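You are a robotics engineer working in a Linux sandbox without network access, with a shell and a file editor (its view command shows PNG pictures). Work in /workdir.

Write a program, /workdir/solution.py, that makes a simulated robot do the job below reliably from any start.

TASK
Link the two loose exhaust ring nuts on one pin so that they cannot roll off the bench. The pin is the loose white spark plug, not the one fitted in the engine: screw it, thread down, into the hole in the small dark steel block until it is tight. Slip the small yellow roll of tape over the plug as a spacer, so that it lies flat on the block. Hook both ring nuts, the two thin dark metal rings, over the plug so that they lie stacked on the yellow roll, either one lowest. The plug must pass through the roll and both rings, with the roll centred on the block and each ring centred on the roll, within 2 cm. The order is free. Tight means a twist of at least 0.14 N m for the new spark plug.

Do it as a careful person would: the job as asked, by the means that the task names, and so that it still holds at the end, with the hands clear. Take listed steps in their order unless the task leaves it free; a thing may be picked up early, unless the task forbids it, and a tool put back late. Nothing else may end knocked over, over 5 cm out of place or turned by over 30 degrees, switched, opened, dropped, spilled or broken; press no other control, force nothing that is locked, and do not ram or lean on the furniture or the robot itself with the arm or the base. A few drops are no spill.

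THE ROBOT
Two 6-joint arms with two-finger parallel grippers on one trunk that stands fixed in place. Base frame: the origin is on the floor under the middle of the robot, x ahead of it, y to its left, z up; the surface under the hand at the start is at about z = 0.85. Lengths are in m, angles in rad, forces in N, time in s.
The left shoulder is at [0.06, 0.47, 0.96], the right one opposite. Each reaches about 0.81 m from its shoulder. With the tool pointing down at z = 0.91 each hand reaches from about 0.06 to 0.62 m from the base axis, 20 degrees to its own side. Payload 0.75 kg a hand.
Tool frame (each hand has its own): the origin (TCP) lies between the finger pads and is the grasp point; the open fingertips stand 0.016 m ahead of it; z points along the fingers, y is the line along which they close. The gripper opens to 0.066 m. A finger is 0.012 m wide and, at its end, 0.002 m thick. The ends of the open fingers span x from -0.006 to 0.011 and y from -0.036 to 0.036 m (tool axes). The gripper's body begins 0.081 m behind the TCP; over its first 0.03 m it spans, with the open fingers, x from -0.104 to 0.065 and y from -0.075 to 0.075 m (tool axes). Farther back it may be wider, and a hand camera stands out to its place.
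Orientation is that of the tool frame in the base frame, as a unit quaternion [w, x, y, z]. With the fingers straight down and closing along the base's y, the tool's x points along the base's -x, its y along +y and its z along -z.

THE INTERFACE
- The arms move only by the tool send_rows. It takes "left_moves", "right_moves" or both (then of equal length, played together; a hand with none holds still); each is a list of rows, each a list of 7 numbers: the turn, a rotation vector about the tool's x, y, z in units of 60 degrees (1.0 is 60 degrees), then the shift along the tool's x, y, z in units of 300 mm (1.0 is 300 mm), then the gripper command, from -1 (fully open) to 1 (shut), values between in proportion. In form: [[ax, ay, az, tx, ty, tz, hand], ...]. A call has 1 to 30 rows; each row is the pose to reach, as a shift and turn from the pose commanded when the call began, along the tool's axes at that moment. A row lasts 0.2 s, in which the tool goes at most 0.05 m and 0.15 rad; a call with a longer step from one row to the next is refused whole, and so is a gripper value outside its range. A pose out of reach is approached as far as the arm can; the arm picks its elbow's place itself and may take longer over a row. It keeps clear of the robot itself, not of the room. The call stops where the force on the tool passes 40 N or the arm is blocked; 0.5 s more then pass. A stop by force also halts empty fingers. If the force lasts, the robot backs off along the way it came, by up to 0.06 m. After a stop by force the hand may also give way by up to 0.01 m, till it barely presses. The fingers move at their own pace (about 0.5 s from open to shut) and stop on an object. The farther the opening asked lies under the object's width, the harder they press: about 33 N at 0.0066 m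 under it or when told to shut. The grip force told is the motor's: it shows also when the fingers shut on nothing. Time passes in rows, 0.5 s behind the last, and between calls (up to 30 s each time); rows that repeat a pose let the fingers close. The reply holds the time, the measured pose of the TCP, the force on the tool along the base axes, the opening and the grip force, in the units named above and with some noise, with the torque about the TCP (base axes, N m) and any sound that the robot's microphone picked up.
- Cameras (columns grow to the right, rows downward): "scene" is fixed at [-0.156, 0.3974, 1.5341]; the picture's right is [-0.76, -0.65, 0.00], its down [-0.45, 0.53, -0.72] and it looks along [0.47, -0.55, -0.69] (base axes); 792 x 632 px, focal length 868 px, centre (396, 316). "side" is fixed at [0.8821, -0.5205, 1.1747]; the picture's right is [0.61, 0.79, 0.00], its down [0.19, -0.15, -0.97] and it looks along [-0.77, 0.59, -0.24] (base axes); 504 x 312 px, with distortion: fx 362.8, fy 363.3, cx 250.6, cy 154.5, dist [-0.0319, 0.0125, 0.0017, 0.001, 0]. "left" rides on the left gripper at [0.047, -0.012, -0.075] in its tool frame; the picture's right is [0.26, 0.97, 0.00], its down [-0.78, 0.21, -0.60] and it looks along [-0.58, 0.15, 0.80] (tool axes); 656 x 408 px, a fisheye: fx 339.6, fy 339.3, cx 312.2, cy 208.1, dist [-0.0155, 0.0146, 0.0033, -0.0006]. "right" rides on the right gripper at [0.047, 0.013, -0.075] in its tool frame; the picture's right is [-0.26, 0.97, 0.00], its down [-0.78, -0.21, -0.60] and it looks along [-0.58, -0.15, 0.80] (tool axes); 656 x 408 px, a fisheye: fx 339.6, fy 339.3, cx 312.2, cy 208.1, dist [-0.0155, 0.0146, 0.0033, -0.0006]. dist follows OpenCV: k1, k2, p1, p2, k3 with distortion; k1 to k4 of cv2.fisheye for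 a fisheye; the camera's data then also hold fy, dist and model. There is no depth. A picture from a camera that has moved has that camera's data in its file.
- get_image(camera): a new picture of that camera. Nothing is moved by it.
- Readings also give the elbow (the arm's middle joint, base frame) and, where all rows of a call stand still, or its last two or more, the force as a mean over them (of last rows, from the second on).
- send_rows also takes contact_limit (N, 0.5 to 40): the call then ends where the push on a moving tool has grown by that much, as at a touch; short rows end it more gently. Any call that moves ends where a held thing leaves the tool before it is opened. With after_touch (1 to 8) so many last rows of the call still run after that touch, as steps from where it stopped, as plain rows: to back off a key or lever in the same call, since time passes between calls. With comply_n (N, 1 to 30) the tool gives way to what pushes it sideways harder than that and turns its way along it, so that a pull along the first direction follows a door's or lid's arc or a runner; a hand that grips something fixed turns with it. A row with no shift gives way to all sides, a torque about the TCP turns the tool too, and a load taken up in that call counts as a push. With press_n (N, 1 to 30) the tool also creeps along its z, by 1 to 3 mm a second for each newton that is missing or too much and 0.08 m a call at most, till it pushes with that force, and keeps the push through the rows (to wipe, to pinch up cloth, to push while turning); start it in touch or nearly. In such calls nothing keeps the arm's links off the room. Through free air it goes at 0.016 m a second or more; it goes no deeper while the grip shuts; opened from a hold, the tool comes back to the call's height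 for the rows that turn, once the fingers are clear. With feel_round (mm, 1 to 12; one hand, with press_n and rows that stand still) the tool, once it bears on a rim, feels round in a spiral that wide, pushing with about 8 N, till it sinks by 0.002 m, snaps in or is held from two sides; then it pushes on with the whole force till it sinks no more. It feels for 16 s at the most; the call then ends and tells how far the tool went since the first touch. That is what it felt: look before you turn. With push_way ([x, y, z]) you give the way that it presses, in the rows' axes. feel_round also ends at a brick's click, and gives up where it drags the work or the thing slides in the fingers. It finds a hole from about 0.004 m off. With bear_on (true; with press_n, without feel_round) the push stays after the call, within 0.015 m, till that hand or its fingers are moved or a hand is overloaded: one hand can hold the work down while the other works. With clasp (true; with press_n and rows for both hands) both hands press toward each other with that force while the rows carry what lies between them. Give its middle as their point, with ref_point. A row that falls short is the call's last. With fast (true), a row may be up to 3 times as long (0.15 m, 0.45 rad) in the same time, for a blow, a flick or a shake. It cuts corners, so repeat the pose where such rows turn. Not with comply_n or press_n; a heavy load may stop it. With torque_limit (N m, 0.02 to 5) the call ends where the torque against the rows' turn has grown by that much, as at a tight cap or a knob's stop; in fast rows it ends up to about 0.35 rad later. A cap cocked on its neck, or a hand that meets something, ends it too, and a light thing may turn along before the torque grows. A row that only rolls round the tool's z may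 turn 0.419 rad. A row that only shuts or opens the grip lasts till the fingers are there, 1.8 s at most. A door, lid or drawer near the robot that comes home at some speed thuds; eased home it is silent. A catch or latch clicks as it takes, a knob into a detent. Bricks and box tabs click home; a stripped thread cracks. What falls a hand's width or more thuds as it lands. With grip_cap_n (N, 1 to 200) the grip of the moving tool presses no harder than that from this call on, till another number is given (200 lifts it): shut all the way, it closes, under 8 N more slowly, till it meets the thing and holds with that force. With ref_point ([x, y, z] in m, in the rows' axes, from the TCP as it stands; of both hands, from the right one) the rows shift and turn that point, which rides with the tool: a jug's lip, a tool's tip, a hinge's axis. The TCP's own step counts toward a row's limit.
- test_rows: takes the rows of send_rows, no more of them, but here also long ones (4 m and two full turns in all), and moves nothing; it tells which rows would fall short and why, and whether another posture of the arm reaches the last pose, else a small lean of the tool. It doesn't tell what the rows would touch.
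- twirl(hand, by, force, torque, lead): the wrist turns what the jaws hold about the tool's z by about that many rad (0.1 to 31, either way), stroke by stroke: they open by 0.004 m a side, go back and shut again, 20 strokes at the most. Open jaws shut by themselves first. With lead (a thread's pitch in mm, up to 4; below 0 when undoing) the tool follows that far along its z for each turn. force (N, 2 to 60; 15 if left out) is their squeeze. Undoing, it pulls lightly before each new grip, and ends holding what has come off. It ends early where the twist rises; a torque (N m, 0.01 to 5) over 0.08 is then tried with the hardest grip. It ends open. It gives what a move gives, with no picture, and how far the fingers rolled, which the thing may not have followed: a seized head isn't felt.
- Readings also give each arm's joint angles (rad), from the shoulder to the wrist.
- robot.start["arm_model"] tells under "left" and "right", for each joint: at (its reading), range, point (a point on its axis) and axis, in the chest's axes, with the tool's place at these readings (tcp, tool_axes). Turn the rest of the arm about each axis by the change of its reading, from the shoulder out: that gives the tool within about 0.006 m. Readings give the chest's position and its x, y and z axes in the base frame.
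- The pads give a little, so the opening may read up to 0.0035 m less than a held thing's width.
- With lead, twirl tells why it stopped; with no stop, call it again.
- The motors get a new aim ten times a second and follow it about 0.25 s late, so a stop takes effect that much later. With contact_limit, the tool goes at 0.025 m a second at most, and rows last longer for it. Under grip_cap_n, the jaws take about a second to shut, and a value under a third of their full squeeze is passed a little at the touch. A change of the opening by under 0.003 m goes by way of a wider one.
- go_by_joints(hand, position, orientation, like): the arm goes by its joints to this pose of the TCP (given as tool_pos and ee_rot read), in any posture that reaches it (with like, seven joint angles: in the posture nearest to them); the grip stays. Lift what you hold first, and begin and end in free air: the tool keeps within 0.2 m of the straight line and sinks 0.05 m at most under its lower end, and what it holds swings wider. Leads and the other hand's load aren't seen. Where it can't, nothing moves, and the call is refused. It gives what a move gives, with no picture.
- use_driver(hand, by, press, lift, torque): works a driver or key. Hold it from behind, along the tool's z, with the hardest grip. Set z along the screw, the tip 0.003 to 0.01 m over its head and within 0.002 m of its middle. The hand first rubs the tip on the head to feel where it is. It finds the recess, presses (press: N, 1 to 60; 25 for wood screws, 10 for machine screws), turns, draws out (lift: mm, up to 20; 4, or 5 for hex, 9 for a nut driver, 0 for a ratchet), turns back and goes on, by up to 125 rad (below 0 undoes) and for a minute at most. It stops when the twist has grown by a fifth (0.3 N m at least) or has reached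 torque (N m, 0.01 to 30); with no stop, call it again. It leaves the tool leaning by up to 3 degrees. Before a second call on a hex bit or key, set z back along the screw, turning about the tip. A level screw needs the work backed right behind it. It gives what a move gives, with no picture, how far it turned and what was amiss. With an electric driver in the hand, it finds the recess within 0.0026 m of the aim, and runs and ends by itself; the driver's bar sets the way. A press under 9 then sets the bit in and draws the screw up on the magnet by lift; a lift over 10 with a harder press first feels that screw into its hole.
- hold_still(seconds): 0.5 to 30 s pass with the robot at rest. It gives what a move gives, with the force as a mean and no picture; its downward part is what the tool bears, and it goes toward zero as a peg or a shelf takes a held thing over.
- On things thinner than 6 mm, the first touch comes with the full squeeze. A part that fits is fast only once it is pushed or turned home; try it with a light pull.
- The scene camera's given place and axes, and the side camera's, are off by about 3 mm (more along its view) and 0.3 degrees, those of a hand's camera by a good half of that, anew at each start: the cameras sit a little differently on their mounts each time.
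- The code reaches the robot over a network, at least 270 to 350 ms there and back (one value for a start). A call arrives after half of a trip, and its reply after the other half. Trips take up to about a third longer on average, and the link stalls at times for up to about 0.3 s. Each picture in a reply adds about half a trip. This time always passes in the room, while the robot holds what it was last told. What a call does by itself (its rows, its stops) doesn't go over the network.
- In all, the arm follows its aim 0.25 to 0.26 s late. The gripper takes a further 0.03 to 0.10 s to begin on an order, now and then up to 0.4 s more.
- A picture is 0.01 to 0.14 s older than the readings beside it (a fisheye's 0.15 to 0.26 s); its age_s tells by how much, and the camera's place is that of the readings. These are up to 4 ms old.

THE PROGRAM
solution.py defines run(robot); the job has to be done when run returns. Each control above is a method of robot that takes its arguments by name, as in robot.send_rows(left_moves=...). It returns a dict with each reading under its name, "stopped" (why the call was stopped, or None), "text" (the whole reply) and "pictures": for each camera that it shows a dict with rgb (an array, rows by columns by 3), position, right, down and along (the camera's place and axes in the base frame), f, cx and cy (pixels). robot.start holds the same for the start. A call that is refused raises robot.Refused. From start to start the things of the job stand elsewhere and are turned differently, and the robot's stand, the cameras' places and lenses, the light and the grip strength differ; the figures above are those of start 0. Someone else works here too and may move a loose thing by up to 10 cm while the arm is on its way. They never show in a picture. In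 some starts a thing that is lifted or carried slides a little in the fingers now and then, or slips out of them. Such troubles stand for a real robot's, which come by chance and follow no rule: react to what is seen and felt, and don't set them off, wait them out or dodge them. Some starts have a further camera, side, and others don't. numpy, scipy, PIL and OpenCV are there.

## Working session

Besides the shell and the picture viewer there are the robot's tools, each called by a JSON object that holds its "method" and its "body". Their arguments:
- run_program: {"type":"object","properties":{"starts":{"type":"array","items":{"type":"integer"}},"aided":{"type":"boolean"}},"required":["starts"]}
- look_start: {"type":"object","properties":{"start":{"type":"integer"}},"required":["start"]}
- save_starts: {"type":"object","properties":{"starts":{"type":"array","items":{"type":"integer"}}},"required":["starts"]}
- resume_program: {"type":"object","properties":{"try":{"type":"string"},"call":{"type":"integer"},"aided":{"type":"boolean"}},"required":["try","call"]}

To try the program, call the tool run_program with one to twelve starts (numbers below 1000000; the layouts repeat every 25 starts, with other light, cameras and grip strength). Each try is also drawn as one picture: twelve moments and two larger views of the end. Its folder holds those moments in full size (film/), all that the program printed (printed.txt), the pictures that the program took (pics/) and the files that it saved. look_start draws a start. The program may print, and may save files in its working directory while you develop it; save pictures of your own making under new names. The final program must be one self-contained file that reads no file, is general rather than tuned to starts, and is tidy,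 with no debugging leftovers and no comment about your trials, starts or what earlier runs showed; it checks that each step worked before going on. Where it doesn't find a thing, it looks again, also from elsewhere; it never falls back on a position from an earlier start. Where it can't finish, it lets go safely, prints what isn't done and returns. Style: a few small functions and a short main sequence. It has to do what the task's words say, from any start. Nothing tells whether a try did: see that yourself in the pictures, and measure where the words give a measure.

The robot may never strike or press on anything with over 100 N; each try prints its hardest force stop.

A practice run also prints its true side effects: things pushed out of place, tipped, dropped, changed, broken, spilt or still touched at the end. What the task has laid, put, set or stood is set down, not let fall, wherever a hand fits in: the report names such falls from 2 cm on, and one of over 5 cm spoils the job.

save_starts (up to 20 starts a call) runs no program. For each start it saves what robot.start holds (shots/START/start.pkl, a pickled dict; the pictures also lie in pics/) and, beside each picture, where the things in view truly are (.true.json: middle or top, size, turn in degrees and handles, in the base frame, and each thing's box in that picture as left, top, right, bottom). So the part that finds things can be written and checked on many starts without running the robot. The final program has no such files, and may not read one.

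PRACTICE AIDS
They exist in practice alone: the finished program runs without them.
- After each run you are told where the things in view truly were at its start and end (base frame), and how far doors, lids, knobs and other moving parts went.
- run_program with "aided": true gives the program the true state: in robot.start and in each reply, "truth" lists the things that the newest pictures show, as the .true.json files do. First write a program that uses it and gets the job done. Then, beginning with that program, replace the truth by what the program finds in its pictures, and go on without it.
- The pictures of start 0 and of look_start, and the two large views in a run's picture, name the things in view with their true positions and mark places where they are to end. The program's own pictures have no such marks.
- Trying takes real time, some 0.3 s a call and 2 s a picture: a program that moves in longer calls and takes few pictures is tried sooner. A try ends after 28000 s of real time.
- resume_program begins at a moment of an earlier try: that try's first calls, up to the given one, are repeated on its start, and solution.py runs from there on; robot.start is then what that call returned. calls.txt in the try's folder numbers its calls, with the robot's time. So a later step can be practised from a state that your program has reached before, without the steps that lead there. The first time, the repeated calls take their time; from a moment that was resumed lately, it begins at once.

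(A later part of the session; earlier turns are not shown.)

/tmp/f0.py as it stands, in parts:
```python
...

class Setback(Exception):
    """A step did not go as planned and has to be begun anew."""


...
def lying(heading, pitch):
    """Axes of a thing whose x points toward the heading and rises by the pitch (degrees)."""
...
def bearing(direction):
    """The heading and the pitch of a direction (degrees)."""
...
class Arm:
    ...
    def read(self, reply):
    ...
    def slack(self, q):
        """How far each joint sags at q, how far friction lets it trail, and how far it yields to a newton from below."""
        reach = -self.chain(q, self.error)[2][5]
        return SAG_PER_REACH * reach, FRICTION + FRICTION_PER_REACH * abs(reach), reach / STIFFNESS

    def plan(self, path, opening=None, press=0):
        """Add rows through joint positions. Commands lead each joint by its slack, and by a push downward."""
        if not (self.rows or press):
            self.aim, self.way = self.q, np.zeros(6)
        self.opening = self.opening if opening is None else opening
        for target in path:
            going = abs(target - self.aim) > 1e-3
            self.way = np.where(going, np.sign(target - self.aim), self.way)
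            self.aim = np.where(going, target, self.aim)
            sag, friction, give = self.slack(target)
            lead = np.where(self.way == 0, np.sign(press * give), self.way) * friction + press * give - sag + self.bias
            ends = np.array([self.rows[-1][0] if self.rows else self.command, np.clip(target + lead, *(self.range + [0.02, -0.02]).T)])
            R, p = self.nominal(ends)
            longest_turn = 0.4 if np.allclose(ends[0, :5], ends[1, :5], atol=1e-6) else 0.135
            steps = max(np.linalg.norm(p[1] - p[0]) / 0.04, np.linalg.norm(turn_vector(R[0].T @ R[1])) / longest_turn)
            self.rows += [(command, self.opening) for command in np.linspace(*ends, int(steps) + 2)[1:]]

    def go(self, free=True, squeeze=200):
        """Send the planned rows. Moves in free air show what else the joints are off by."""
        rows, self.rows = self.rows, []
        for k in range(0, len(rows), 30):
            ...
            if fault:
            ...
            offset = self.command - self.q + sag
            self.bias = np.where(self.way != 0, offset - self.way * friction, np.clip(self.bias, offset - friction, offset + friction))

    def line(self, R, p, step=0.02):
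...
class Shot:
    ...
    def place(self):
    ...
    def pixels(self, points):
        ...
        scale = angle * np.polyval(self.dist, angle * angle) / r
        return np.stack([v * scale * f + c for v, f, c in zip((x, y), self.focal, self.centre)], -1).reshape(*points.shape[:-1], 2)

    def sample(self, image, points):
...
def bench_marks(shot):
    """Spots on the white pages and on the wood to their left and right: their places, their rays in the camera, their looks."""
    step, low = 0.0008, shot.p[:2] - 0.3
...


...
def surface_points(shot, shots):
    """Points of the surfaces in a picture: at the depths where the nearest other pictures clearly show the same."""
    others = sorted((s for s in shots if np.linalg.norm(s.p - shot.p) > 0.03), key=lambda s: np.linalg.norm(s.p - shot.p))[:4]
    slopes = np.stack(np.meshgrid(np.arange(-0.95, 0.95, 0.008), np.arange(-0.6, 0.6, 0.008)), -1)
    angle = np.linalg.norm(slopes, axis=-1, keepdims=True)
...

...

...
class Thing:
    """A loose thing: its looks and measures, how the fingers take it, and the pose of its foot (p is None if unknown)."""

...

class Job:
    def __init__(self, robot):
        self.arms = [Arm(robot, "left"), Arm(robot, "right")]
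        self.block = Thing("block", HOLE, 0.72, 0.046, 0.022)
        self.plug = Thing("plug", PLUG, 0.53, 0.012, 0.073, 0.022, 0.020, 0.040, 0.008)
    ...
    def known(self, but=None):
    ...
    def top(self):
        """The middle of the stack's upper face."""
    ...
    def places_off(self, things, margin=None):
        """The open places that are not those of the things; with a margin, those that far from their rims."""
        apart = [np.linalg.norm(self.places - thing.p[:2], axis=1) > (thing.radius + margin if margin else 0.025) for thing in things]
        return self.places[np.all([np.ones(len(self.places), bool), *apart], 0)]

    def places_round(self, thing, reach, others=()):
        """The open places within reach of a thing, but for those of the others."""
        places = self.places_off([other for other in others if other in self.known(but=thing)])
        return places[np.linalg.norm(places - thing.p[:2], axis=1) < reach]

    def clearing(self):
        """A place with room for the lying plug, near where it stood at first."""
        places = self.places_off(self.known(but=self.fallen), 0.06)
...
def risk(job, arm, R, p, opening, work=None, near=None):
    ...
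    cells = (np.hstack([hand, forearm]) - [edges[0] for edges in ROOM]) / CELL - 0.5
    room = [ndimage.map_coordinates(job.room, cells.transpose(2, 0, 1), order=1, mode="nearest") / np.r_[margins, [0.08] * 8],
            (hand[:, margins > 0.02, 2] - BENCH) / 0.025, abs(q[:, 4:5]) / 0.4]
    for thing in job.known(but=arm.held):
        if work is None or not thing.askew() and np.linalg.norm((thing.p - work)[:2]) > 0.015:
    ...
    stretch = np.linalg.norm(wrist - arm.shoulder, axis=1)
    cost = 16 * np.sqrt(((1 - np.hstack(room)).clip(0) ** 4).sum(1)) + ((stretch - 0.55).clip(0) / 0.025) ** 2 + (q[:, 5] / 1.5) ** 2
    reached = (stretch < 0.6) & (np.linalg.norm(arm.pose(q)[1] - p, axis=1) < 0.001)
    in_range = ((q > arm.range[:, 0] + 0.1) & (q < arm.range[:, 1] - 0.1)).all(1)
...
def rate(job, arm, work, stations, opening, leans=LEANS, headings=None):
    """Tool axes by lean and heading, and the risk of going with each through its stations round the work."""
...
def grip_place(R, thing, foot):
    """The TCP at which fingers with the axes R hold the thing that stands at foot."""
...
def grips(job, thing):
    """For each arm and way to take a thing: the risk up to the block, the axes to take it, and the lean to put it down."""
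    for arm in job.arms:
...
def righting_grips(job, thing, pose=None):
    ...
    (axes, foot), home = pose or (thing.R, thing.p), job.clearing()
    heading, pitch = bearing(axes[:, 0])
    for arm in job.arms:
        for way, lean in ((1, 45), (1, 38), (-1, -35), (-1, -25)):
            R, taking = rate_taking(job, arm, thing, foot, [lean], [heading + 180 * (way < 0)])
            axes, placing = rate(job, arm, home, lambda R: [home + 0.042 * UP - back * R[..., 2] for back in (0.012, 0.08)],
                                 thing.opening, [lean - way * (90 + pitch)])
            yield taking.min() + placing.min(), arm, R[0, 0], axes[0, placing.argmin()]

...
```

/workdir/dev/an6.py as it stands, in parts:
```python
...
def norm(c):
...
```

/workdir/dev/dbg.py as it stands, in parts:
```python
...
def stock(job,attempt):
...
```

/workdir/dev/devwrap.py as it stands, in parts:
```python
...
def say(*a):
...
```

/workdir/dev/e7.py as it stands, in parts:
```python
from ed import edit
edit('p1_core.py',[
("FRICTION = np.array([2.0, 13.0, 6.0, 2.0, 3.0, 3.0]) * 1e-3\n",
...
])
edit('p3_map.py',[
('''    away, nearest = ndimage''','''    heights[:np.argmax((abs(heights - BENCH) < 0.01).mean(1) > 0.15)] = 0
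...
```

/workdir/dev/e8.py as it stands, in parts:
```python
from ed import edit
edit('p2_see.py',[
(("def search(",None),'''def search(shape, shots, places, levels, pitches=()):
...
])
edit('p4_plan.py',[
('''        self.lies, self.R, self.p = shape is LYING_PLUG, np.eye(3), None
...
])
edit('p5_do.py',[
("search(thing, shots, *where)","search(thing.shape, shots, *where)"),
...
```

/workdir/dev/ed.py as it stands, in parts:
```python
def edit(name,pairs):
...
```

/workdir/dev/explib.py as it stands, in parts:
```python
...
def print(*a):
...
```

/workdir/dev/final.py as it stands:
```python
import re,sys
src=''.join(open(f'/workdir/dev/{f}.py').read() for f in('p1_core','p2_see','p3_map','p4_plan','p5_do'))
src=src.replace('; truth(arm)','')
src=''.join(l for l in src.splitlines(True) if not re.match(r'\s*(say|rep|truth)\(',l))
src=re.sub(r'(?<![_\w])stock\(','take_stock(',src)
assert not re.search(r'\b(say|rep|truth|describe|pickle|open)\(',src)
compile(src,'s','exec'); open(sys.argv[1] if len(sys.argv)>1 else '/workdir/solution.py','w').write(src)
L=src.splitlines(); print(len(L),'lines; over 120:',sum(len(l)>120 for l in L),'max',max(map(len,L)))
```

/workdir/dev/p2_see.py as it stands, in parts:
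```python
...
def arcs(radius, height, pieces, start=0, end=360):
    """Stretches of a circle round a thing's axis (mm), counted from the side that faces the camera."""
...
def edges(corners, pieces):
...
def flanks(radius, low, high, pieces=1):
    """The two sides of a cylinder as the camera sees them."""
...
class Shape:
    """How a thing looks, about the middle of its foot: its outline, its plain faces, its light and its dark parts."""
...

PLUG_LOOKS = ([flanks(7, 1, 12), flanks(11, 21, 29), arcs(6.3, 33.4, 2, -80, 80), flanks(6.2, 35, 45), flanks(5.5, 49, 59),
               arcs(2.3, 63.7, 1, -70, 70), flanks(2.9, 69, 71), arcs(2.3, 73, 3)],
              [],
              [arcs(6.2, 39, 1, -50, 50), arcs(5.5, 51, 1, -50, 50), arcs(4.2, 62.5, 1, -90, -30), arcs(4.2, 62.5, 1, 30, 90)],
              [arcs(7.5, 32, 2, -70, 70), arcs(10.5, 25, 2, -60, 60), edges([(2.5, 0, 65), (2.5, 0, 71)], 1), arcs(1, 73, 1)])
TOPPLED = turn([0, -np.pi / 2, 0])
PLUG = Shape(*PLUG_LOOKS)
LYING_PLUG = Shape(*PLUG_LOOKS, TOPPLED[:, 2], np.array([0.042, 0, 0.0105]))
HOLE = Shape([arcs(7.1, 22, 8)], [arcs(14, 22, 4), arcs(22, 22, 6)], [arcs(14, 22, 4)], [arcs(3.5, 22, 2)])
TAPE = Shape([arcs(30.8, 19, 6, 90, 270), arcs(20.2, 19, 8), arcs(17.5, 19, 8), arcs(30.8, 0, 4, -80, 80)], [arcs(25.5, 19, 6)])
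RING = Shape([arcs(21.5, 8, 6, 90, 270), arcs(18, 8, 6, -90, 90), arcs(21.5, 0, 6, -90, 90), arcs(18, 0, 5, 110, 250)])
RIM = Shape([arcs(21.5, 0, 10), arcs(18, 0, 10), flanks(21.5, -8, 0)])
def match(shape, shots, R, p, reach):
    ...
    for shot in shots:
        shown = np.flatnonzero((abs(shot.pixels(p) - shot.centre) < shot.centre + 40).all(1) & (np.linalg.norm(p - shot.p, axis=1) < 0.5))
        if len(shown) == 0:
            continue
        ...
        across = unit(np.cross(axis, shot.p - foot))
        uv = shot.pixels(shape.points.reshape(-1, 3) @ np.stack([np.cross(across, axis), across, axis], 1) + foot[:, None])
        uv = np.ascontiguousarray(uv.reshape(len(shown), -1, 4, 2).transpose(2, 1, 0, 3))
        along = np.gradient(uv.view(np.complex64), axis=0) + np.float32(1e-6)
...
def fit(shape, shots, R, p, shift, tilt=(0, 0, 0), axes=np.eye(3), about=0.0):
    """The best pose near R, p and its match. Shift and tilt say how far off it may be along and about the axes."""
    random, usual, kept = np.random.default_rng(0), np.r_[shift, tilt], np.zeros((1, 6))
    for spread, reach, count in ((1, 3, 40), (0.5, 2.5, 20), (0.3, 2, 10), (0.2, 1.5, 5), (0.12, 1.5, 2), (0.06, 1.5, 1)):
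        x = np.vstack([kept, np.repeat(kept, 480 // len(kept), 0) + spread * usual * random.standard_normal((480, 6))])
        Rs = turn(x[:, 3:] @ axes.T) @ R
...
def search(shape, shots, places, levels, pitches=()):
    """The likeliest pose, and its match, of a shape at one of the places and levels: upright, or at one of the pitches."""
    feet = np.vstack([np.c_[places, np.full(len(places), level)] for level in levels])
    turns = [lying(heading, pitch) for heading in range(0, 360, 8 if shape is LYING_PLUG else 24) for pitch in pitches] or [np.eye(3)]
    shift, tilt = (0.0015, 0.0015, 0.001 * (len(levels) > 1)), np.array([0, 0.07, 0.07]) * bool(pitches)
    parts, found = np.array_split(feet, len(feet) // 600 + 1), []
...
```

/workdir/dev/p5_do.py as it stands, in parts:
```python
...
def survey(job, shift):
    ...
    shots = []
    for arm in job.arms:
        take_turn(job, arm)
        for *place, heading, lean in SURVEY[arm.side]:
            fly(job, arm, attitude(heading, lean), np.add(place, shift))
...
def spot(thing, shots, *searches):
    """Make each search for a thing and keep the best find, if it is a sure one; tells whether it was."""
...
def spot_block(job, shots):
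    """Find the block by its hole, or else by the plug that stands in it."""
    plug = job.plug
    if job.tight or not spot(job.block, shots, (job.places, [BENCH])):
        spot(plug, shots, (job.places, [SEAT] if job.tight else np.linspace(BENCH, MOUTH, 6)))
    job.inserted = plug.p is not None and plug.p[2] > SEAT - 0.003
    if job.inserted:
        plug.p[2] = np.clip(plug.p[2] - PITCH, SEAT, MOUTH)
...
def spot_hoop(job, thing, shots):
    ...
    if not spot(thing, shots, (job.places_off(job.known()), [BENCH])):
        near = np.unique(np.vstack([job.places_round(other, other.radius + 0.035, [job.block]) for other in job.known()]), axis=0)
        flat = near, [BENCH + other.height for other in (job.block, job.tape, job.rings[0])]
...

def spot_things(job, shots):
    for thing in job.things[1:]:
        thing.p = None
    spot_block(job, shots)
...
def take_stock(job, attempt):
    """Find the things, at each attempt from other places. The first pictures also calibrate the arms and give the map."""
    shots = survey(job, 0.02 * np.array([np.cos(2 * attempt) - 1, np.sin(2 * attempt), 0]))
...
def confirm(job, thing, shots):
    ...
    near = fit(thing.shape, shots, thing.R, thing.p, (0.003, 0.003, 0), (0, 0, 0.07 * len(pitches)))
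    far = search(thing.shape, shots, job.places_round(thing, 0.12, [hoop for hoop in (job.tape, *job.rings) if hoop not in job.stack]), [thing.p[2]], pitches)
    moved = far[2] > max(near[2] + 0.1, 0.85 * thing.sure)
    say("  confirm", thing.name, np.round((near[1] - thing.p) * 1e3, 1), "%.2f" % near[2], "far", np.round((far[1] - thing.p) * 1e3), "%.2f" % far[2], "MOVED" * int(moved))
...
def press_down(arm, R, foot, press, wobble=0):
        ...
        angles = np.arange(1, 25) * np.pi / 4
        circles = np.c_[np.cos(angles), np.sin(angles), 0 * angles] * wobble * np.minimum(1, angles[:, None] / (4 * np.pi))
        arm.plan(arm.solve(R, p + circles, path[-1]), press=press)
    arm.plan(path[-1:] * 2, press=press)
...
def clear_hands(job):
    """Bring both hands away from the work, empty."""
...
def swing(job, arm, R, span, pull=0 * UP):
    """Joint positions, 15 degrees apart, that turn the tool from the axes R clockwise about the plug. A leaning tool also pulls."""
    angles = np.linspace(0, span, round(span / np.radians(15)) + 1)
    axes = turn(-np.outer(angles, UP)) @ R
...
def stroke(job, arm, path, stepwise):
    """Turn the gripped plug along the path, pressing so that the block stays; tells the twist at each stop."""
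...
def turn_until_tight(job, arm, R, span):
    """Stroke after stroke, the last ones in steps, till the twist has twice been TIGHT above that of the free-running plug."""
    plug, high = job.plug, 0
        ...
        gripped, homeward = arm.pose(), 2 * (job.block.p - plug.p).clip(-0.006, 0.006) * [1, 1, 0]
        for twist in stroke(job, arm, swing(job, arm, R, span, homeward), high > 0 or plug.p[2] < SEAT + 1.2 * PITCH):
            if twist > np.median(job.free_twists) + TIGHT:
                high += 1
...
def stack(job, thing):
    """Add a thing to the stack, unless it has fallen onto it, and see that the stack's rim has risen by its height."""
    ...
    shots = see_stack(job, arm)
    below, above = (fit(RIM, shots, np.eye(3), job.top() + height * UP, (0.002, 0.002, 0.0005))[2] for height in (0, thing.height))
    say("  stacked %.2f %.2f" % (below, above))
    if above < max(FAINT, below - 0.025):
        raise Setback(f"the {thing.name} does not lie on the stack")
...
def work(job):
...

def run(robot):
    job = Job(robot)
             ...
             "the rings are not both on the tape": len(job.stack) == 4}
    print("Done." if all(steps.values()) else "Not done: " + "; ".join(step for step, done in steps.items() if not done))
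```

```bash
cd /workdir/dev; for f in p1_core p2_see p3_map p4_plan p5_do; do cp $f.py $f.v25; done; python3 - <<'EOF'
from ed import edit
s=open('p1_core.py').read()
head='''"""Screw the loose spark plug into the steel block, then stack the tape and both ring nuts over it.

Both hands first photograph the bench. These pictures calibrate the arms, map what stands in the way and show where
the loose things are. Each thing is found anew from close by before it is taken or built on, and each step is checked.
After a setback the hands clear, everything is looked for again and the work goes on from where it stands.
"""
import cv2
import numpy as np
from scipy import ndimage
from scipy.optimize import least_squares
from scipy.spatial.transform import Rotation

# The bench, and the edges of the cells in which the room above it is mapped.
BENCH, PAPER = 0.85, 0.8505
UP = np.array([0.0, 0.0, 1.0])
CELL = 0.006
ROOM = [np.arange(low, high, CELL) for low, high in ((0.21, 0.78), (-0.5, 0.5), (0.835, 1.17))]

# The six joints that move: how far friction and weight let them trail (rad), and how stiff they are (N m / rad).
JOINTS = [0, 1, 3, 4, 5, 6]
FRICTION = np.array([2.0, 5.0, 7.0, 2.0, 3.0, 3.0]) * 1e-3
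FRICTION_PER_REACH, SAG_PER_REACH = np.outer([0.028, 0.055], np.eye(6)[1])
STIFFNESS = np.array([170.0, 270.0, 440.0, 50.0, 125.0, 15.0])

# How far an arm may be off its model: its joints' zeros, its shoulder's place and turn, its camera's turn and place.
ERROR_SIZE = np.repeat([0.05, 0.008, 0.004, 0.003, 0.002], [6, 3, 3, 3, 3])

# The hand in the tool frame: its widest opening, the corners of a finger, and grids of points on its body.
JAW = 0.066
FINGER = np.array([[7, 0, 17], [-5, 0, 17], [7, 3, 17], [8, 45, -22], [-18, 8, -50], [22, 12, -50], [22, 45, -50],
                   [-25, 14, -75], [-25, 60, -75], [10, 14, -75]]) * 1e-3
BODY = [((-0.04, 0, 0.04), np.linspace(-0.075, 0.075, 5), (-0.081, -0.11)),
        ((-0.104, -0.07, 0.065), (-0.05, 0, 0.05), (-0.081, -0.15)),
        ((-0.04, 0.04), (-0.04, 0.04), (-0.19, -0.23))]

# The tool's attitudes (degrees) and the detours that planning chooses from.
LEANS, HEADINGS = np.array([0, 10, 20, 30, 38, 45]), np.arange(-130, 131, 10)
BOWS = np.array([[0, 0, 0], [0, 0, 0.03], [-0.03, 0, 0.05], [-0.06, 0, 0.02], [-0.06, 0, 0.08], [-0.1, 0, 0.12]])

# Where a hand waits, and where it takes pictures of the bench: x, y, z, heading, lean.
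PARK = {"left": np.array([0.16, 0.36, 1.16]), "right": np.array([0.2, -0.4, 1.12])}
SURVEY = {
    "left": [(0.24, 0.27, 1.12, 0, 0), (0.28, 0.21, 1.11, 0, 0), (0.24, 0.15, 1.10, 0, 0), (0.28, 0.09, 1.08, 0, 0),
             (0.24, 0.03, 1.07, 0, 0), (0.30, 0.04, 1.03, -45, 25), (0.29, 0.10, 1.05, -100, 0),
             (0.29, -0.02, 1.04, -70, 10), (0.29, 0.10, 1.06, -40, -10), (0.26, 0.10, 1.07, 45, 0),
             (0.26, 0.12, 1.03, 0, 30)],
    "right": [(0.24, -0.34, 1.10, 0, 0), (0.29, -0.29, 1.10, 0, 0), (0.24, -0.23, 1.10, 0, 0),
              (0.29, -0.17, 1.09, 0, 0), (0.24, -0.11, 1.09, 0, 0), (0.27, -0.05, 1.07, 0, 0),
              (0.29, 0.0, 1.05, 75, 10), (0.31, -0.12, 1.03, 45, 25), (0.31, -0.22, 1.03, 100, 0),
              (0.31, -0.22, 1.03, 40, -15), (0.31, -0.22, 1.03, -55, 0), (0.28, -0.24, 1.02, 0, 30),
              (0.38, -0.18, 1.05, 15, 10), (0.40, -0.28, 1.05, 25, 10)]}

# The thread's pitch, and the height of the plug's foot when it is screwed home and when it stands in the hole's mouth.
PITCH, SEAT, MOUTH = 0.00125, BENCH + 0.0075, BENCH + 0.02
PRESS = 15  # N on the plug, so that the block does not turn with it
TIGHT = 0.16  # N m above the twist of the free-running plug
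FAINT = 0.32  # the least match at which a thing counts as seen where it is expected
TOO_RISKY = 40  # the risk from which on a pose is not gone to
ATTEMPTS = 10


'''
open('p1_core.py','w').write(head+s[s.index('class Setback'):])
edit('p1_core.py',[
('"""How far each joint sags at q, how far friction lets it trail, and how far it yields to a newton from below."""','"""For each joint at q: its sag, how far friction lets it trail, how far it yields to a newton from below."""'),
('''            ends = np.array([self.rows[-1][0] if self.rows else self.command, np.clip(target + lead, *(self.range + [0.02, -0.02]).T)])
''','''            end = np.clip(target + lead, *(self.range + [0.02, -0.02]).T)
            ends = np.array([self.rows[-1][0] if self.rows else self.command, end])
'''),
('''            self.bias = np.where(self.way != 0, offset - self.way * friction, np.clip(self.bias, offset - friction, offset + friction))
''','''            at_rest = np.clip(self.bias, offset - friction, offset + friction)
            self.bias = np.where(self.way != 0, offset - self.way * friction, at_rest)
'''),
('''        return np.stack([v * scale * f + c for v, f, c in zip((x, y), self.focal, self.centre)], -1).reshape(*points.shape[:-1], 2)
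''','''        uv = np.stack([v * scale * f + c for v, f, c in zip((x, y), self.focal, self.centre)], -1)
        return uv.reshape(*points.shape[:-1], 2)
'''),
('"""Spots on the white pages and on the wood to their left and right: their places, their rays in the camera, their looks."""','"""Spots on the white pages and on the wood beside them: their places, their rays in the camera, their looks."""'),
])
edit('p2_see.py',[
(('PLUG_LOOKS = (','TOPPLED = '),'''PLUG_LOOKS = dict(
    outline=[flanks(7, 1, 12), flanks(11, 21, 29), arcs(6.3, 33.4, 2, -80, 80), flanks(6.2, 35, 45),
             flanks(5.5, 49, 59), arcs(2.3, 63.7, 1, -70, 70), flanks(2.9, 69, 71), arcs(2.3, 73, 3)],
    light=[arcs(6.2, 39, 1, -50, 50), arcs(5.5, 51, 1, -50, 50), arcs(4.2, 62.5, 1, -90, -30),
           arcs(4.2, 62.5, 1, 30, 90)],
    dark=[arcs(7.5, 32, 2, -70, 70), arcs(10.5, 25, 2, -60, 60), edges([(2.5, 0, 65), (2.5, 0, 71)], 1),
          arcs(1, 73, 1)])
'''),
('Shape(*PLUG_LOOKS)','Shape(**PLUG_LOOKS)'),
('Shape(*PLUG_LOOKS, TOPPLED[:, 2], np.array([0.042, 0, 0.0105]))','Shape(**PLUG_LOOKS, axis=TOPPLED[:, 2], foot=np.array([0.042, 0, 0.0105]))'),
('arcs(30.8, 0, 4, -80, 80)], [arcs(25.5, 19, 6)])','arcs(30.8, 0, 4, -80, 80)],\n             [arcs(25.5, 19, 6)])'),
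('''        shown = np.flatnonzero((abs(shot.pixels(p) - shot.centre) < shot.centre + 40).all(1) & (np.linalg.norm(p - shot.p, axis=1) < 0.5))
''','''        framed = (abs(shot.pixels(p) - shot.centre) < shot.centre + 40).all(1)
        shown = np.flatnonzero(framed & (np.linalg.norm(p - shot.p, axis=1) < 0.5))
'''),
('''        uv = shot.pixels(shape.points.reshape(-1, 3) @ np.stack([np.cross(across, axis), across, axis], 1) + foot[:, None])
''','''        facing = np.stack([np.cross(across, axis), across, axis], 1)
        uv = shot.pixels(shape.points.reshape(-1, 3) @ facing + foot[:, None])
'''),
('''    for spread, reach, count in ((1, 3, 40), (0.5, 2.5, 20), (0.3, 2, 10), (0.2, 1.5, 5), (0.12, 1.5, 2), (0.06, 1.5, 1)):
''','''    rounds = (1, 3, 40), (0.5, 2.5, 20), (0.3, 2, 10), (0.2, 1.5, 5), (0.12, 1.5, 2), (0.06, 1.5, 1)
    for spread, reach, count in rounds:
'''),
('"""The likeliest pose, and its match, of a shape at one of the places and levels: upright, or at one of the pitches."""','"""The likeliest pose, and its match, of a shape at one of the places and levels: upright, or at a given pitch."""'),
('''    turns = [lying(heading, pitch) for heading in range(0, 360, 8 if shape is LYING_PLUG else 24) for pitch in pitches] or [np.eye(3)]
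''','''    headings = range(0, 360, 8 if shape is LYING_PLUG else 24)
    turns = [lying(heading, pitch) for heading in headings for pitch in pitches] or [np.eye(3)]
'''),
])
edit('p3_map.py',[
('''    others = sorted((s for s in shots if np.linalg.norm(s.p - shot.p) > 0.03), key=lambda s: np.linalg.norm(s.p - shot.p))[:4]
''','''    apart = np.linalg.norm([other.p - shot.p for other in shots], axis=1)
    others = [shots[k] for k in np.argsort(apart) if apart[k] > 0.03][:4]
''')])
edit('p4_plan.py',[
('"""A loose thing: its looks and measures, how the fingers take it, and the pose of its foot (p is None if unknown)."""',
 '''"""A loose thing: its shape, the match at which a find is sure, its size, and the pose of its foot, if known.
    The fingers come with the opening and close to the width, hold above the foot and deeper than their tips."""'''),
('''        apart = [np.linalg.norm(self.places - thing.p[:2], axis=1) > (thing.radius + margin if margin else 0.025) for thing in things]
        return self.places[np.all([np.ones(len(self.places), bool), *apart], 0)]
''','''        places = self.places
        for thing in things:
            places = places[np.linalg.norm(places - thing.p[:2], axis=1) > (thing.radius + margin if margin else 0.025)]
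        return places
'''),
('''    room = [ndimage.map_coordinates(job.room, cells.transpose(2, 0, 1), order=1, mode="nearest") / np.r_[margins, [0.08] * 8],
            (hand[:, margins > 0.02, 2] - BENCH) / 0.025, abs(q[:, 4:5]) / 0.4]
''','''    clear = ndimage.map_coordinates(job.room, cells.transpose(2, 0, 1), order=1, mode="nearest")
    room = [clear / np.r_[margins, [0.08] * 8], (hand[:, margins > 0.02, 2] - BENCH) / 0.025, abs(q[:, 4:5]) / 0.4]
'''),
('''    cost = 16 * np.sqrt(((1 - np.hstack(room)).clip(0) ** 4).sum(1)) + ((stretch - 0.55).clip(0) / 0.025) ** 2 + (q[:, 5] / 1.5) ** 2
''','''    crowding = np.sqrt(((1 - np.hstack(room)).clip(0) ** 4).sum(1))
    cost = 16 * crowding + ((stretch - 0.55).clip(0) / 0.025) ** 2 + (q[:, 5] / 1.5) ** 2
'''),
('"""For each arm and way to take a thing: the risk up to the block, the axes to take it, and the lean to put it down."""','"""For each arm and way to take a thing: the risk up to the block, the axes to take it, the lean to lay it."""'),
('''            axes, placing = rate(job, arm, home, lambda R: [home + 0.042 * UP - back * R[..., 2] for back in (0.012, 0.08)],
                                 thing.opening, [lean - way * (90 + pitch)])
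''','''            axes, placing = rate(job, arm, home, stations, thing.opening, [lean - way * (90 + pitch)])
'''),
('''    heading, pitch = bearing(axes[:, 0])
    for arm in job.arms:
''','''    heading, pitch = bearing(axes[:, 0])

    def stations(R):
        return [home + 0.042 * UP - back * R[..., 2] for back in (0.012, 0.08)]

    for arm in job.arms:
'''),
('''    for arm in job.arms:
        R, costs = rate(job, arm, job.plug.p, lambda R: [grip_place(R, job.plug, np.r_[job.plug.p[:2], z]) for z in (SEAT, MOUTH + 0.03)], job.plug.opening)
''','''    plug = job.plug
    feet = [np.r_[plug.p[:2], height] for height in (SEAT, MOUTH + 0.03)]
    for arm in job.arms:
        R, costs = rate(job, arm, plug.p, lambda R: [grip_place(R, plug, foot) for foot in feet], plug.opening)
'''),
('''class Job:
    def __init__''','''class Job:
    """The arms, the things, the map of the room, and how far the work has got."""

    def __init__'''),
])
edit('p5_do.py',[
(('        near = np.unique(np.vstack(','\n\ndef spot_things'),'''        near = [job.places_round(other, other.radius + 0.035, [job.block]) for other in job.known()]
        near = np.unique(np.vstack(near), axis=0)
        flat = near, [BENCH + other.height for other in (job.block, job.tape, job.rings[0])]
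        leaning = [(near, BENCH + thing.radius * np.sin(np.radians([pitch - 4, pitch + 4])), [pitch])
                   for pitch in (16, 32, 48)]
        spot(thing, shots, flat, *leaning)
'''),
('"""Find the things, at each attempt from other places. The first pictures also calibrate the arms and give the map."""','"""Find the things, at each attempt from other places. The first pictures also calibrate and give the map."""'),
('''    far = search(thing.shape, shots, job.places_round(thing, 0.12, [hoop for hoop in (job.tape, *job.rings) if hoop not in job.stack]), [thing.p[2]], pitches)
''','''    loose = [hoop for hoop in (job.tape, *job.rings) if hoop not in job.stack]
    far = search(thing.shape, shots, job.places_round(thing, 0.12, loose), [thing.p[2]], pitches)
'''),
('''        circles = np.c_[np.cos(angles), np.sin(angles), 0 * angles] * wobble * np.minimum(1, angles[:, None] / (4 * np.pi))
''','''        radii = wobble * np.minimum(1, angles / (4 * np.pi))
        circles = np.c_[radii * np.cos(angles), radii * np.sin(angles), 0 * angles]
'''),
('"""Joint positions, 15 degrees apart, that turn the tool from the axes R clockwise about the plug. A leaning tool also pulls."""',
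 '''"""Joint positions, 15 degrees apart, that turn the tool from the axes R clockwise about the plug.
    A leaning tool, which tends to drag the block, also pulls it."""'''),
('"""Stroke after stroke, the last ones in steps, till the twist has twice been TIGHT above that of the free-running plug."""','"""Stroke after stroke, the last ones in steps, till the twist has twice been TIGHT above its usual."""'),
('''        for twist in stroke(job, arm, swing(job, arm, R, span, homeward), high > 0 or plug.p[2] < SEAT + 1.2 * PITCH):
''','''        stepwise = high > 0 or plug.p[2] < SEAT + 1.2 * PITCH
        for twist in stroke(job, arm, swing(job, arm, R, span, homeward), stepwise):
'''),
('''    below, above = (fit(RIM, shots, np.eye(3), job.top() + height * UP, (0.002, 0.002, 0.0005))[2] for height in (0, thing.height))
''','''    below, above = (fit(RIM, shots, np.eye(3), job.top() + height * UP, (0.002, 0.002, 0.0005))[2]
                    for height in (0, thing.height))
'''),
(('def run(robot):','    print("Done."'),'''def report(job):
    steps = {"the plug is not tight in the block": job.tight, "the tape is not on the block": job.tape in job.stack,
             "the rings are not both on the tape": len(job.stack) == 4}
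    missing = [step for step, done in steps.items() if not done]
    print("Not done: " + "; ".join(missing) if missing else "Done.")


def run(robot):
    job, troubles = Job(robot), (Setback, robot.Refused, ValueError)
    for attempt in range(ATTEMPTS):
        try:
            if attempt:
                clear_hands(job)
            stock(job, attempt)
            work(job)
            break
        except troubles as trouble:
            say("SETBACK", trouble)
            print("Setback:", trouble)
    try:
        clear_hands(job)
    except troubles as trouble:
        print("The hands may not be clear:", trouble)
    report(job)
'''),
])
s=open('p5_do.py').read(); i=s.index('    print("Done." if all'); open('p5_do.py','w').write(s[:i])
EOF
python3 final.py /tmp/f1.py; awk 'length>120{print NR": "$0}' /tmp/f1.py; tail -45 /tmp/f1.py; python3 - <<'EOF'
import numpy as np
A,B={},{}
exec(open('/tmp/f0.py').read(),A); exec(open('/tmp/f1.py').read(),B)
for k,v in A.items():
    if k.isupper():
        w=B[k]
        if type(v).__name__=='Shape': ok=all(np.array_equal(vars(v)[n],vars(w)[n]) for n in vars(v))
        else: ok=repr(v)==repr(w) or k=='PLUG_LOOKS'
        if not ok: print('differs',k,v,w)
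print(set(B)-set(A),set(A)-set(B))
EOF
```

```text
1188 lines; over 120: 0 max 120

def next_ring(job):
    """Of the rings not yet stacked, one that is nowhere on the bench, or else the one that is easiest to take."""
    loose = [ring for ring in job.rings if ring not in job.stack]
    return min(loose, key=lambda ring: 0 if ring.p is None else min(grip[0] for grip in grips(job, ring)))


# ---------------------------------------------------------------- the job

def work(job):
    if job.fallen.p is not None:
        stand_up(job)
    if not job.inserted:
        insert_plug(job)
    if not job.tight:
        screw_plug(job)
    if job.tape not in job.stack:
        stack(job, job.tape)
    while len(job.stack) < 4:
        stack(job, next_ring(job))


def report(job):
    steps = {"the plug is not tight in the block": job.tight, "the tape is not on the block": job.tape in job.stack,
             "the rings are not both on the tape": len(job.stack) == 4}
    missing = [step for step, done in steps.items() if not done]
    print("Not done: " + "; ".join(missing) if missing else "Done.")


def run(robot):
    job, troubles = Job(robot), (Setback, robot.Refused, ValueError)
    for attempt in range(ATTEMPTS):
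        try:
            if attempt:
                clear_hands(job)
            take_stock(job, attempt)
            work(job)
            break
        except troubles as trouble:
            print("Setback:", trouble)
    try:
        clear_hands(job)
    except troubles as trouble:
        print("The hands may not be clear:", trouble)
    report(job)
differs PAPER 0.8504999999999999 0.8505
{'report', '__doc__'} set()
```

```bash
cd /workdir/dev; python3 final.py; cp ../solution.py final_v26.py
```

```text
1188 lines; over 120: 0 max 120
```

{"method": "run_program", "body": {"starts": [100,101,102,103,104,105,106,107,108,109,110,111]}}

```text
start 100: the program ran to its end; ended at 796 s after 363 calls; force stops 0; side effects: none; picture: runs/026_start100/film.png
truly, at the start (base frame, m): spark plug stand middle [0.428, -0.013, 0.861], turned 177.0 degrees; insulating tape middle [0.445, -0.203, 0.86], turned -161.0 degrees; exhaust ring nut middle [0.328, 0.097, 0.855], turned 167.0 degrees; exhaust ring nut middle [0.316, 0.14, 0.855], turned 142.0 degrees; new spark plug middle [0.34, -0.15, 0.887], turned -90.0 degrees; drive sprocket middle [0.339, 0.257, 0.929], turned to 0.0 degrees (shut 0.0, open 360.0); black air filter middle [0.396, 0.287, 1.068], turned -91.0 degrees; air box cover middle [0.397, 0.288, 1.079], turned -91.0 degrees; oil filler cap middle [0.456, 0.228, 1.029], turned -90.0 degrees; sale page middle [0.424, -0.265, 0.85], its own corners [[0.276, -0.118, 0.85], [0.272, -0.407, 0.854], [0.571, -0.413, 0.85], [0.576, -0.123, 0.85]], 100% lying open; yellow-edged page middle [0.407, 0.189, 0.85], its own corners [[0.29, 0.341, 0.85], [0.274, 0.052, 0.85], [0.523, 0.037, 0.85], [0.54, 0.327, 0.85]], 100% lying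 open; gear lever middle [0.316, 0.275, 0.865], turned to -0.0 degrees (shut 0.0, open 24.0); moped engine middle [0.425, 0.32, 0.953], turned -90.0 degrees; advert page middle [0.387, 0.29, 0.85], its own corners [[0.246, 0.408, 0.85], [0.239, 0.183, 0.853], [0.528, 0.173, 0.85], [0.536, 0.397, 0.85]], 100% lying open; flywheel middle [0.341, 0.369, 0.924], turned to 0.4 degrees (shut 0.0, open 360.0); black saddle middle [0.607, 0.055, 0.986], turned -90.0 degrees
truly, at the end (base frame, m): spark plug stand middle [0.428, -0.016, 0.861], turned 173.0 degrees; insulating tape middle [0.428, -0.016, 0.881], turned -114.0 degrees; exhaust ring nut middle [0.429, -0.015, 0.895], turned 156.0 degrees; exhaust ring nut middle [0.428, -0.015, 0.904], turned 155.0 degrees; air box cover middle [0.397, 0.288, 1.079], turned -91.0 degrees; black air filter middle [0.396, 0.287, 1.068], turned -91.0 degrees; flywheel middle [0.341, 0.369, 0.924], turned to 0.4 degrees (shut 0.0, open 360.0); drive sprocket middle [0.339, 0.257, 0.929], turned to 0.0 degrees (shut 0.0, open 360.0); gear lever middle [0.316, 0.275, 0.865], turned to -0.0 degrees (shut 0.0, open 24.0); oil filler cap middle [0.456, 0.228, 1.029], turned -90.0 degrees; moped engine middle [0.425, 0.32, 0.953], turned -90.0 degrees; sale page middle [0.424, -0.265, 0.85], its own corners [[0.276, -0.118, 0.85], [0.272, -0.408, 0.854], [0.572, -0.412, 0.85], [0.576, -0.122, 0.85]], 100% lying open; advert page middle [0.387, 0.29, 0.85], its own corners [[0.246, 0.408, 0.85], [0.239, 0.183, 0.853], [0.528, 0.173, 0.85], [0.536, 0.397, 0.85]], 100% lying open; rusty footrest bar middle [0.382, 0.527, 0.859], turned -90.0 degrees; brake arm middle [0.562, 0.344, 1.033], turned to -0.0 degrees (shut 0.0, open 25.0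); yellow-edged page middle [0.407, 0.189, 0.85], its own corners [[0.29, 0.341, 0.85], [0.274, 0.051, 0.85], [0.523, 0.037, 0.85], [0.54, 0.327, 0.85]], 100% lying open
truly, parts that move: drive sprocket turns from 0 (shut) to 360 (open) degrees: 0 at the start, 0 to 0 on the way, 0 at the end; gear lever turns from 0 (shut) to 24 (open) degrees: -0 at the start, -0 to -0 on the way, -0 at the end; flywheel turns from 0 (shut) to 360 (open) degrees: 0.4 at the start, 0.4 to 0.4 on the way, 0.4 at the end; brake arm turns from 0 (shut) to 25 (open) degrees: -0 at the start, -0 to -0 on the way, -0 at the end; right red clip turns from 0 (shut) to 80 (open) degrees: -0 at the start, -0 to -0 on the way, -0 at the end; left red clip turns from 0 (shut) to 80 (open) degrees: -0 at the start, -0 to -0 on the way, -0 at the end; yellow latch turns from 0 (shut) to 80 (open) degrees: -0 at the start, -0 to -0 on the way, -0 at the end; tool box lid turns from 0 (shut) to 100 (open) degrees: -0 at the start, -0 to -0 on the way, -0 at the end
Done.

start 101: the program ran to its end; ended at 664 s after 296 calls; force stops 0; side effects: none; picture: runs/026_start101/film.png
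truly, at the start (base frame, m): spark plug stand middle [0.302, 0.045, 0.861], turned 17.0 degrees; insulating tape middle [0.453, -0.11, 0.86], turned 93.0 degrees; exhaust ring nut middle [0.328, 0.197, 0.855], turned 167.0 degrees; exhaust ring nut middle [0.316, 0.24, 0.855], turned 142.0 degrees; new spark plug middle [0.34, -0.05, 0.887], turned -90.0 degrees; air box cover middle [0.397, 0.388, 1.079], turned -91.0 degrees; black air filter middle [0.396, 0.387, 1.068], turned -91.0 degrees; oil filler cap middle [0.456, 0.328, 1.029], turned -90.0 degrees; drive sprocket middle [0.339, 0.357, 0.929], turned to 0.0 degrees (shut 0.0, open 360.0); sale page middle [0.424, -0.165, 0.85], its own corners [[0.276, -0.018, 0.85], [0.272, -0.307, 0.854], [0.571, -0.313, 0.85], [0.576, -0.023, 0.85]], 100% lying open; moped engine middle [0.425, 0.42, 0.953], turned -90.0 degrees; gear lever middle [0.316, 0.375, 0.865], turned to -0.0 degrees (shut 0.0, open 24.0); yellow-edged page middle [0.407, 0.289, 0.85], its own corners [[0.29, 0.441, 0.85], [0.274, 0.152, 0.85], [0.523, 0.137, 0.85], [0.54, 0.427, 0.85]], 100% lying open; flywheel middle [0.341, 0.469, 0.924], turned to 0.4 degrees (shut 0.0, open 360.0); advert page middle [0.387, 0.39, 0.85], its own corners [[0.246, 0.508, 0.85], [0.239, 0.283, 0.853], [0.528, 0.273, 0.85], [0.536, 0.497, 0.85]], 100% lying open; black saddle middle [0.607, 0.155, 0.986], turned -90.0 degrees
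truly, at the end (base frame, m): spark plug stand middle [0.302, 0.041, 0.861], turned 11.0 degrees; insulating tape middle [0.303, 0.041, 0.881], turned 115.0 degrees; exhaust ring nut middle [0.305, 0.04, 0.895], turned 32.0 degrees; exhaust ring nut middle [0.305, 0.04, 0.904], turned 55.0 degrees; air box cover middle [0.397, 0.388, 1.079], turned -91.0 degrees; drive sprocket middle [0.339, 0.357, 0.929], turned to 0.0 degrees (shut 0.0, open 360.0); oil filler cap middle [0.456, 0.328, 1.029], turned -90.0 degrees; gear lever middle [0.316, 0.375, 0.865], turned to -0.0 degrees (shut 0.0, open 24.0); moped engine middle [0.425, 0.42, 0.953], turned -90.0 degrees; advert page middle [0.387, 0.39, 0.85], its own corners [[0.246, 0.508, 0.85], [0.239, 0.283, 0.853], [0.528, 0.273, 0.85], [0.536, 0.497, 0.85]], 100% lying open; yellow-edged page middle [0.407, 0.289, 0.85], its own corners [[0.29, 0.441, 0.85], [0.273, 0.152, 0.85], [0.523, 0.137, 0.85], [0.54, 0.427, 0.85]], 100% lying open; sale page middle [0.424, -0.165, 0.85], its own corners [[0.276, -0.018, 0.85], [0.272, -0.308, 0.854], [0.572, -0.312, 0.85], [0.576, -0.022, 0.85]], 100% lying open; brake arm middle [0.562, 0.444, 1.033], turned to -0.0 degrees (shut 0.0, open 25.0); new spark plug middle [0.302, 0.041, 0.894], turned -101.0 degrees
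truly, parts that move: drive sprocket turns from 0 (shut) to 360 (open) degrees: 0 at the start, 0 to 0 on the way, 0 at the end; gear lever turns from 0 (shut) to 24 (open) degrees: -0 at the start, -0 to -0 on the way, -0 at the end; flywheel turns from 0 (shut) to 360 (open) degrees: 0.4 at the start, 0.4 to 0.4 on the way, 0.4 at the end; brake arm turns from 0 (shut) to 25 (open) degrees: -0 at the start, -0 to -0 on the way, -0 at the end; yellow latch turns from 0 (shut) to 80 (open) degrees: -0 at the start, -0 to -0 on the way, -0 at the end; left red clip turns from 0 (shut) to 80 (open) degrees: -0 at the start, -0 to -0 on the way, -0 at the end; right red clip turns from 0 (shut) to 80 (open) degrees: -0 at the start, -0 to -0 on the way, -0 at the end; tool box lid turns from 0 (shut) to 100 (open) degrees: -0 at the start, -0 to -0 on the way, -0 at the end
Done.

start 102: the program ran to its end; ended at 796 s after 350 calls; force stops 0; side effects: none; picture: runs/026_start102/film.png
truly, at the start (base frame, m): spark plug stand middle [0.346, -0.046, 0.861], turned 75.0 degrees; insulating tape middle [0.511, -0.258, 0.86], turned -135.0 degrees; exhaust ring nut middle [0.34, 0.064, 0.855], turned 106.0 degrees; exhaust ring nut middle [0.366, 0.14, 0.855], turned 142.0 degrees; drive sprocket middle [0.389, 0.257, 0.929], turned to 0.0 degrees (shut 0.0, open 360.0); black air filter middle [0.446, 0.287, 1.068], turned -91.0 degrees; air box cover middle [0.447, 0.288, 1.079], turned -91.0 degrees; oil filler cap middle [0.506, 0.228, 1.029], turned -90.0 degrees; new spark plug middle [0.39, -0.15, 0.887], turned -90.0 degrees; gear lever middle [0.366, 0.275, 0.865], turned to -0.0 degrees (shut 0.0, open 24.0); yellow-edged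 page middle [0.457, 0.189, 0.85], its own corners [[0.34, 0.341, 0.85], [0.324, 0.051, 0.85], [0.573, 0.037, 0.85], [0.59, 0.327, 0.85]], 100% lying open; moped engine middle [0.475, 0.32, 0.953], turned -90.0 degrees; sale page middle [0.474, -0.265, 0.85], its own corners [[0.326, -0.118, 0.85], [0.322, -0.407, 0.854], [0.621, -0.413, 0.85], [0.626, -0.123, 0.85]], 100% lying open; advert page middle [0.437, 0.29, 0.85], its own corners [[0.296, 0.408, 0.85], [0.289, 0.183, 0.853], [0.578, 0.172, 0.85], [0.586, 0.397, 0.85]], 100% lying open; flywheel middle [0.391, 0.369, 0.924], turned to 0.4 degrees (shut 0.0, open 360.0); black saddle middle [0.664, 0.055, 0.986], turned -91.0 degrees
truly, at the end (base frame, m): spark plug stand middle [0.346, -0.048, 0.861], turned 68.0 degrees; insulating tape middle [0.348, -0.047, 0.881], turned -110.0 degrees; exhaust ring nut middle [0.345, -0.048, 0.895], turned 80.0 degrees; exhaust ring nut middle [0.347, -0.046, 0.904], turned 151.0 degrees; air box cover middle [0.447, 0.288, 1.079], turned -91.0 degrees; black air filter middle [0.446, 0.287, 1.068], turned -91.0 degrees; flywheel middle [0.391, 0.369, 0.924], turned to 0.4 degrees (shut 0.0, open 360.0); drive sprocket middle [0.389, 0.257, 0.929], turned to 0.0 degrees (shut 0.0, open 360.0); gear lever middle [0.366, 0.275, 0.865], turned to -0.0 degrees (shut 0.0, open 24.0); moped engine middle [0.475, 0.32, 0.953], turned -90.0 degrees; oil filler cap middle [0.506, 0.228, 1.029], turned -90.0 degrees; sale page middle [0.474, -0.265, 0.85], its own corners [[0.327, -0.118, 0.85], [0.321, -0.407, 0.854], [0.621, -0.413, 0.85], [0.626, -0.123, 0.85]], 100% lying open; advert page middle [0.437, 0.29, 0.85], its own corners [[0.296, 0.408, 0.85], [0.289, 0.183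, 0.853], [0.578, 0.172, 0.85], [0.586, 0.397, 0.85]], 100% lying open; rusty footrest bar middle [0.432, 0.527, 0.859], turned -90.0 degrees; new spark plug middle [0.346, -0.048, 0.894], turned -69.0 degrees
truly, parts that move: drive sprocket turns from 0 (shut) to 360 (open) degrees: 0 at the start, 0 to 0 on the way, 0 at the end; gear lever turns from 0 (shut) to 24 (open) degrees: -0 at the start, -0 to -0 on the way, -0 at the end; flywheel turns from 0 (shut) to 360 (open) degrees: 0.4 at the start, 0.4 to 0.4 on the way, 0.4 at the end; brake arm turns from 0 (shut) to 25 (open) degrees: -0 at the start, -0 to -0 on the way, -0 at the end; yellow latch turns from 0 (shut) to 80 (open) degrees: -0 at the start, -0 to -0 on the way, -0 at the end; left red clip turns from 0 (shut) to 80 (open) degrees: -0 at the start, -0 to -0 on the way, -0 at the end; right red clip turns from 0 (shut) to 80 (open) degrees: -0 at the start, -0 to -0 on the way, -0 at the end; tool box lid turns from 0 (shut) to 100 (open) degrees: -0 at the start, -0 to -0 on the way, -0 at the end
Setback: the tape has slipped out of the fingers
Done.

start 103: the program ran to its end; ended at 633 s after 280 calls; force stops 0; side effects: none; picture: runs/026_start103/film.png
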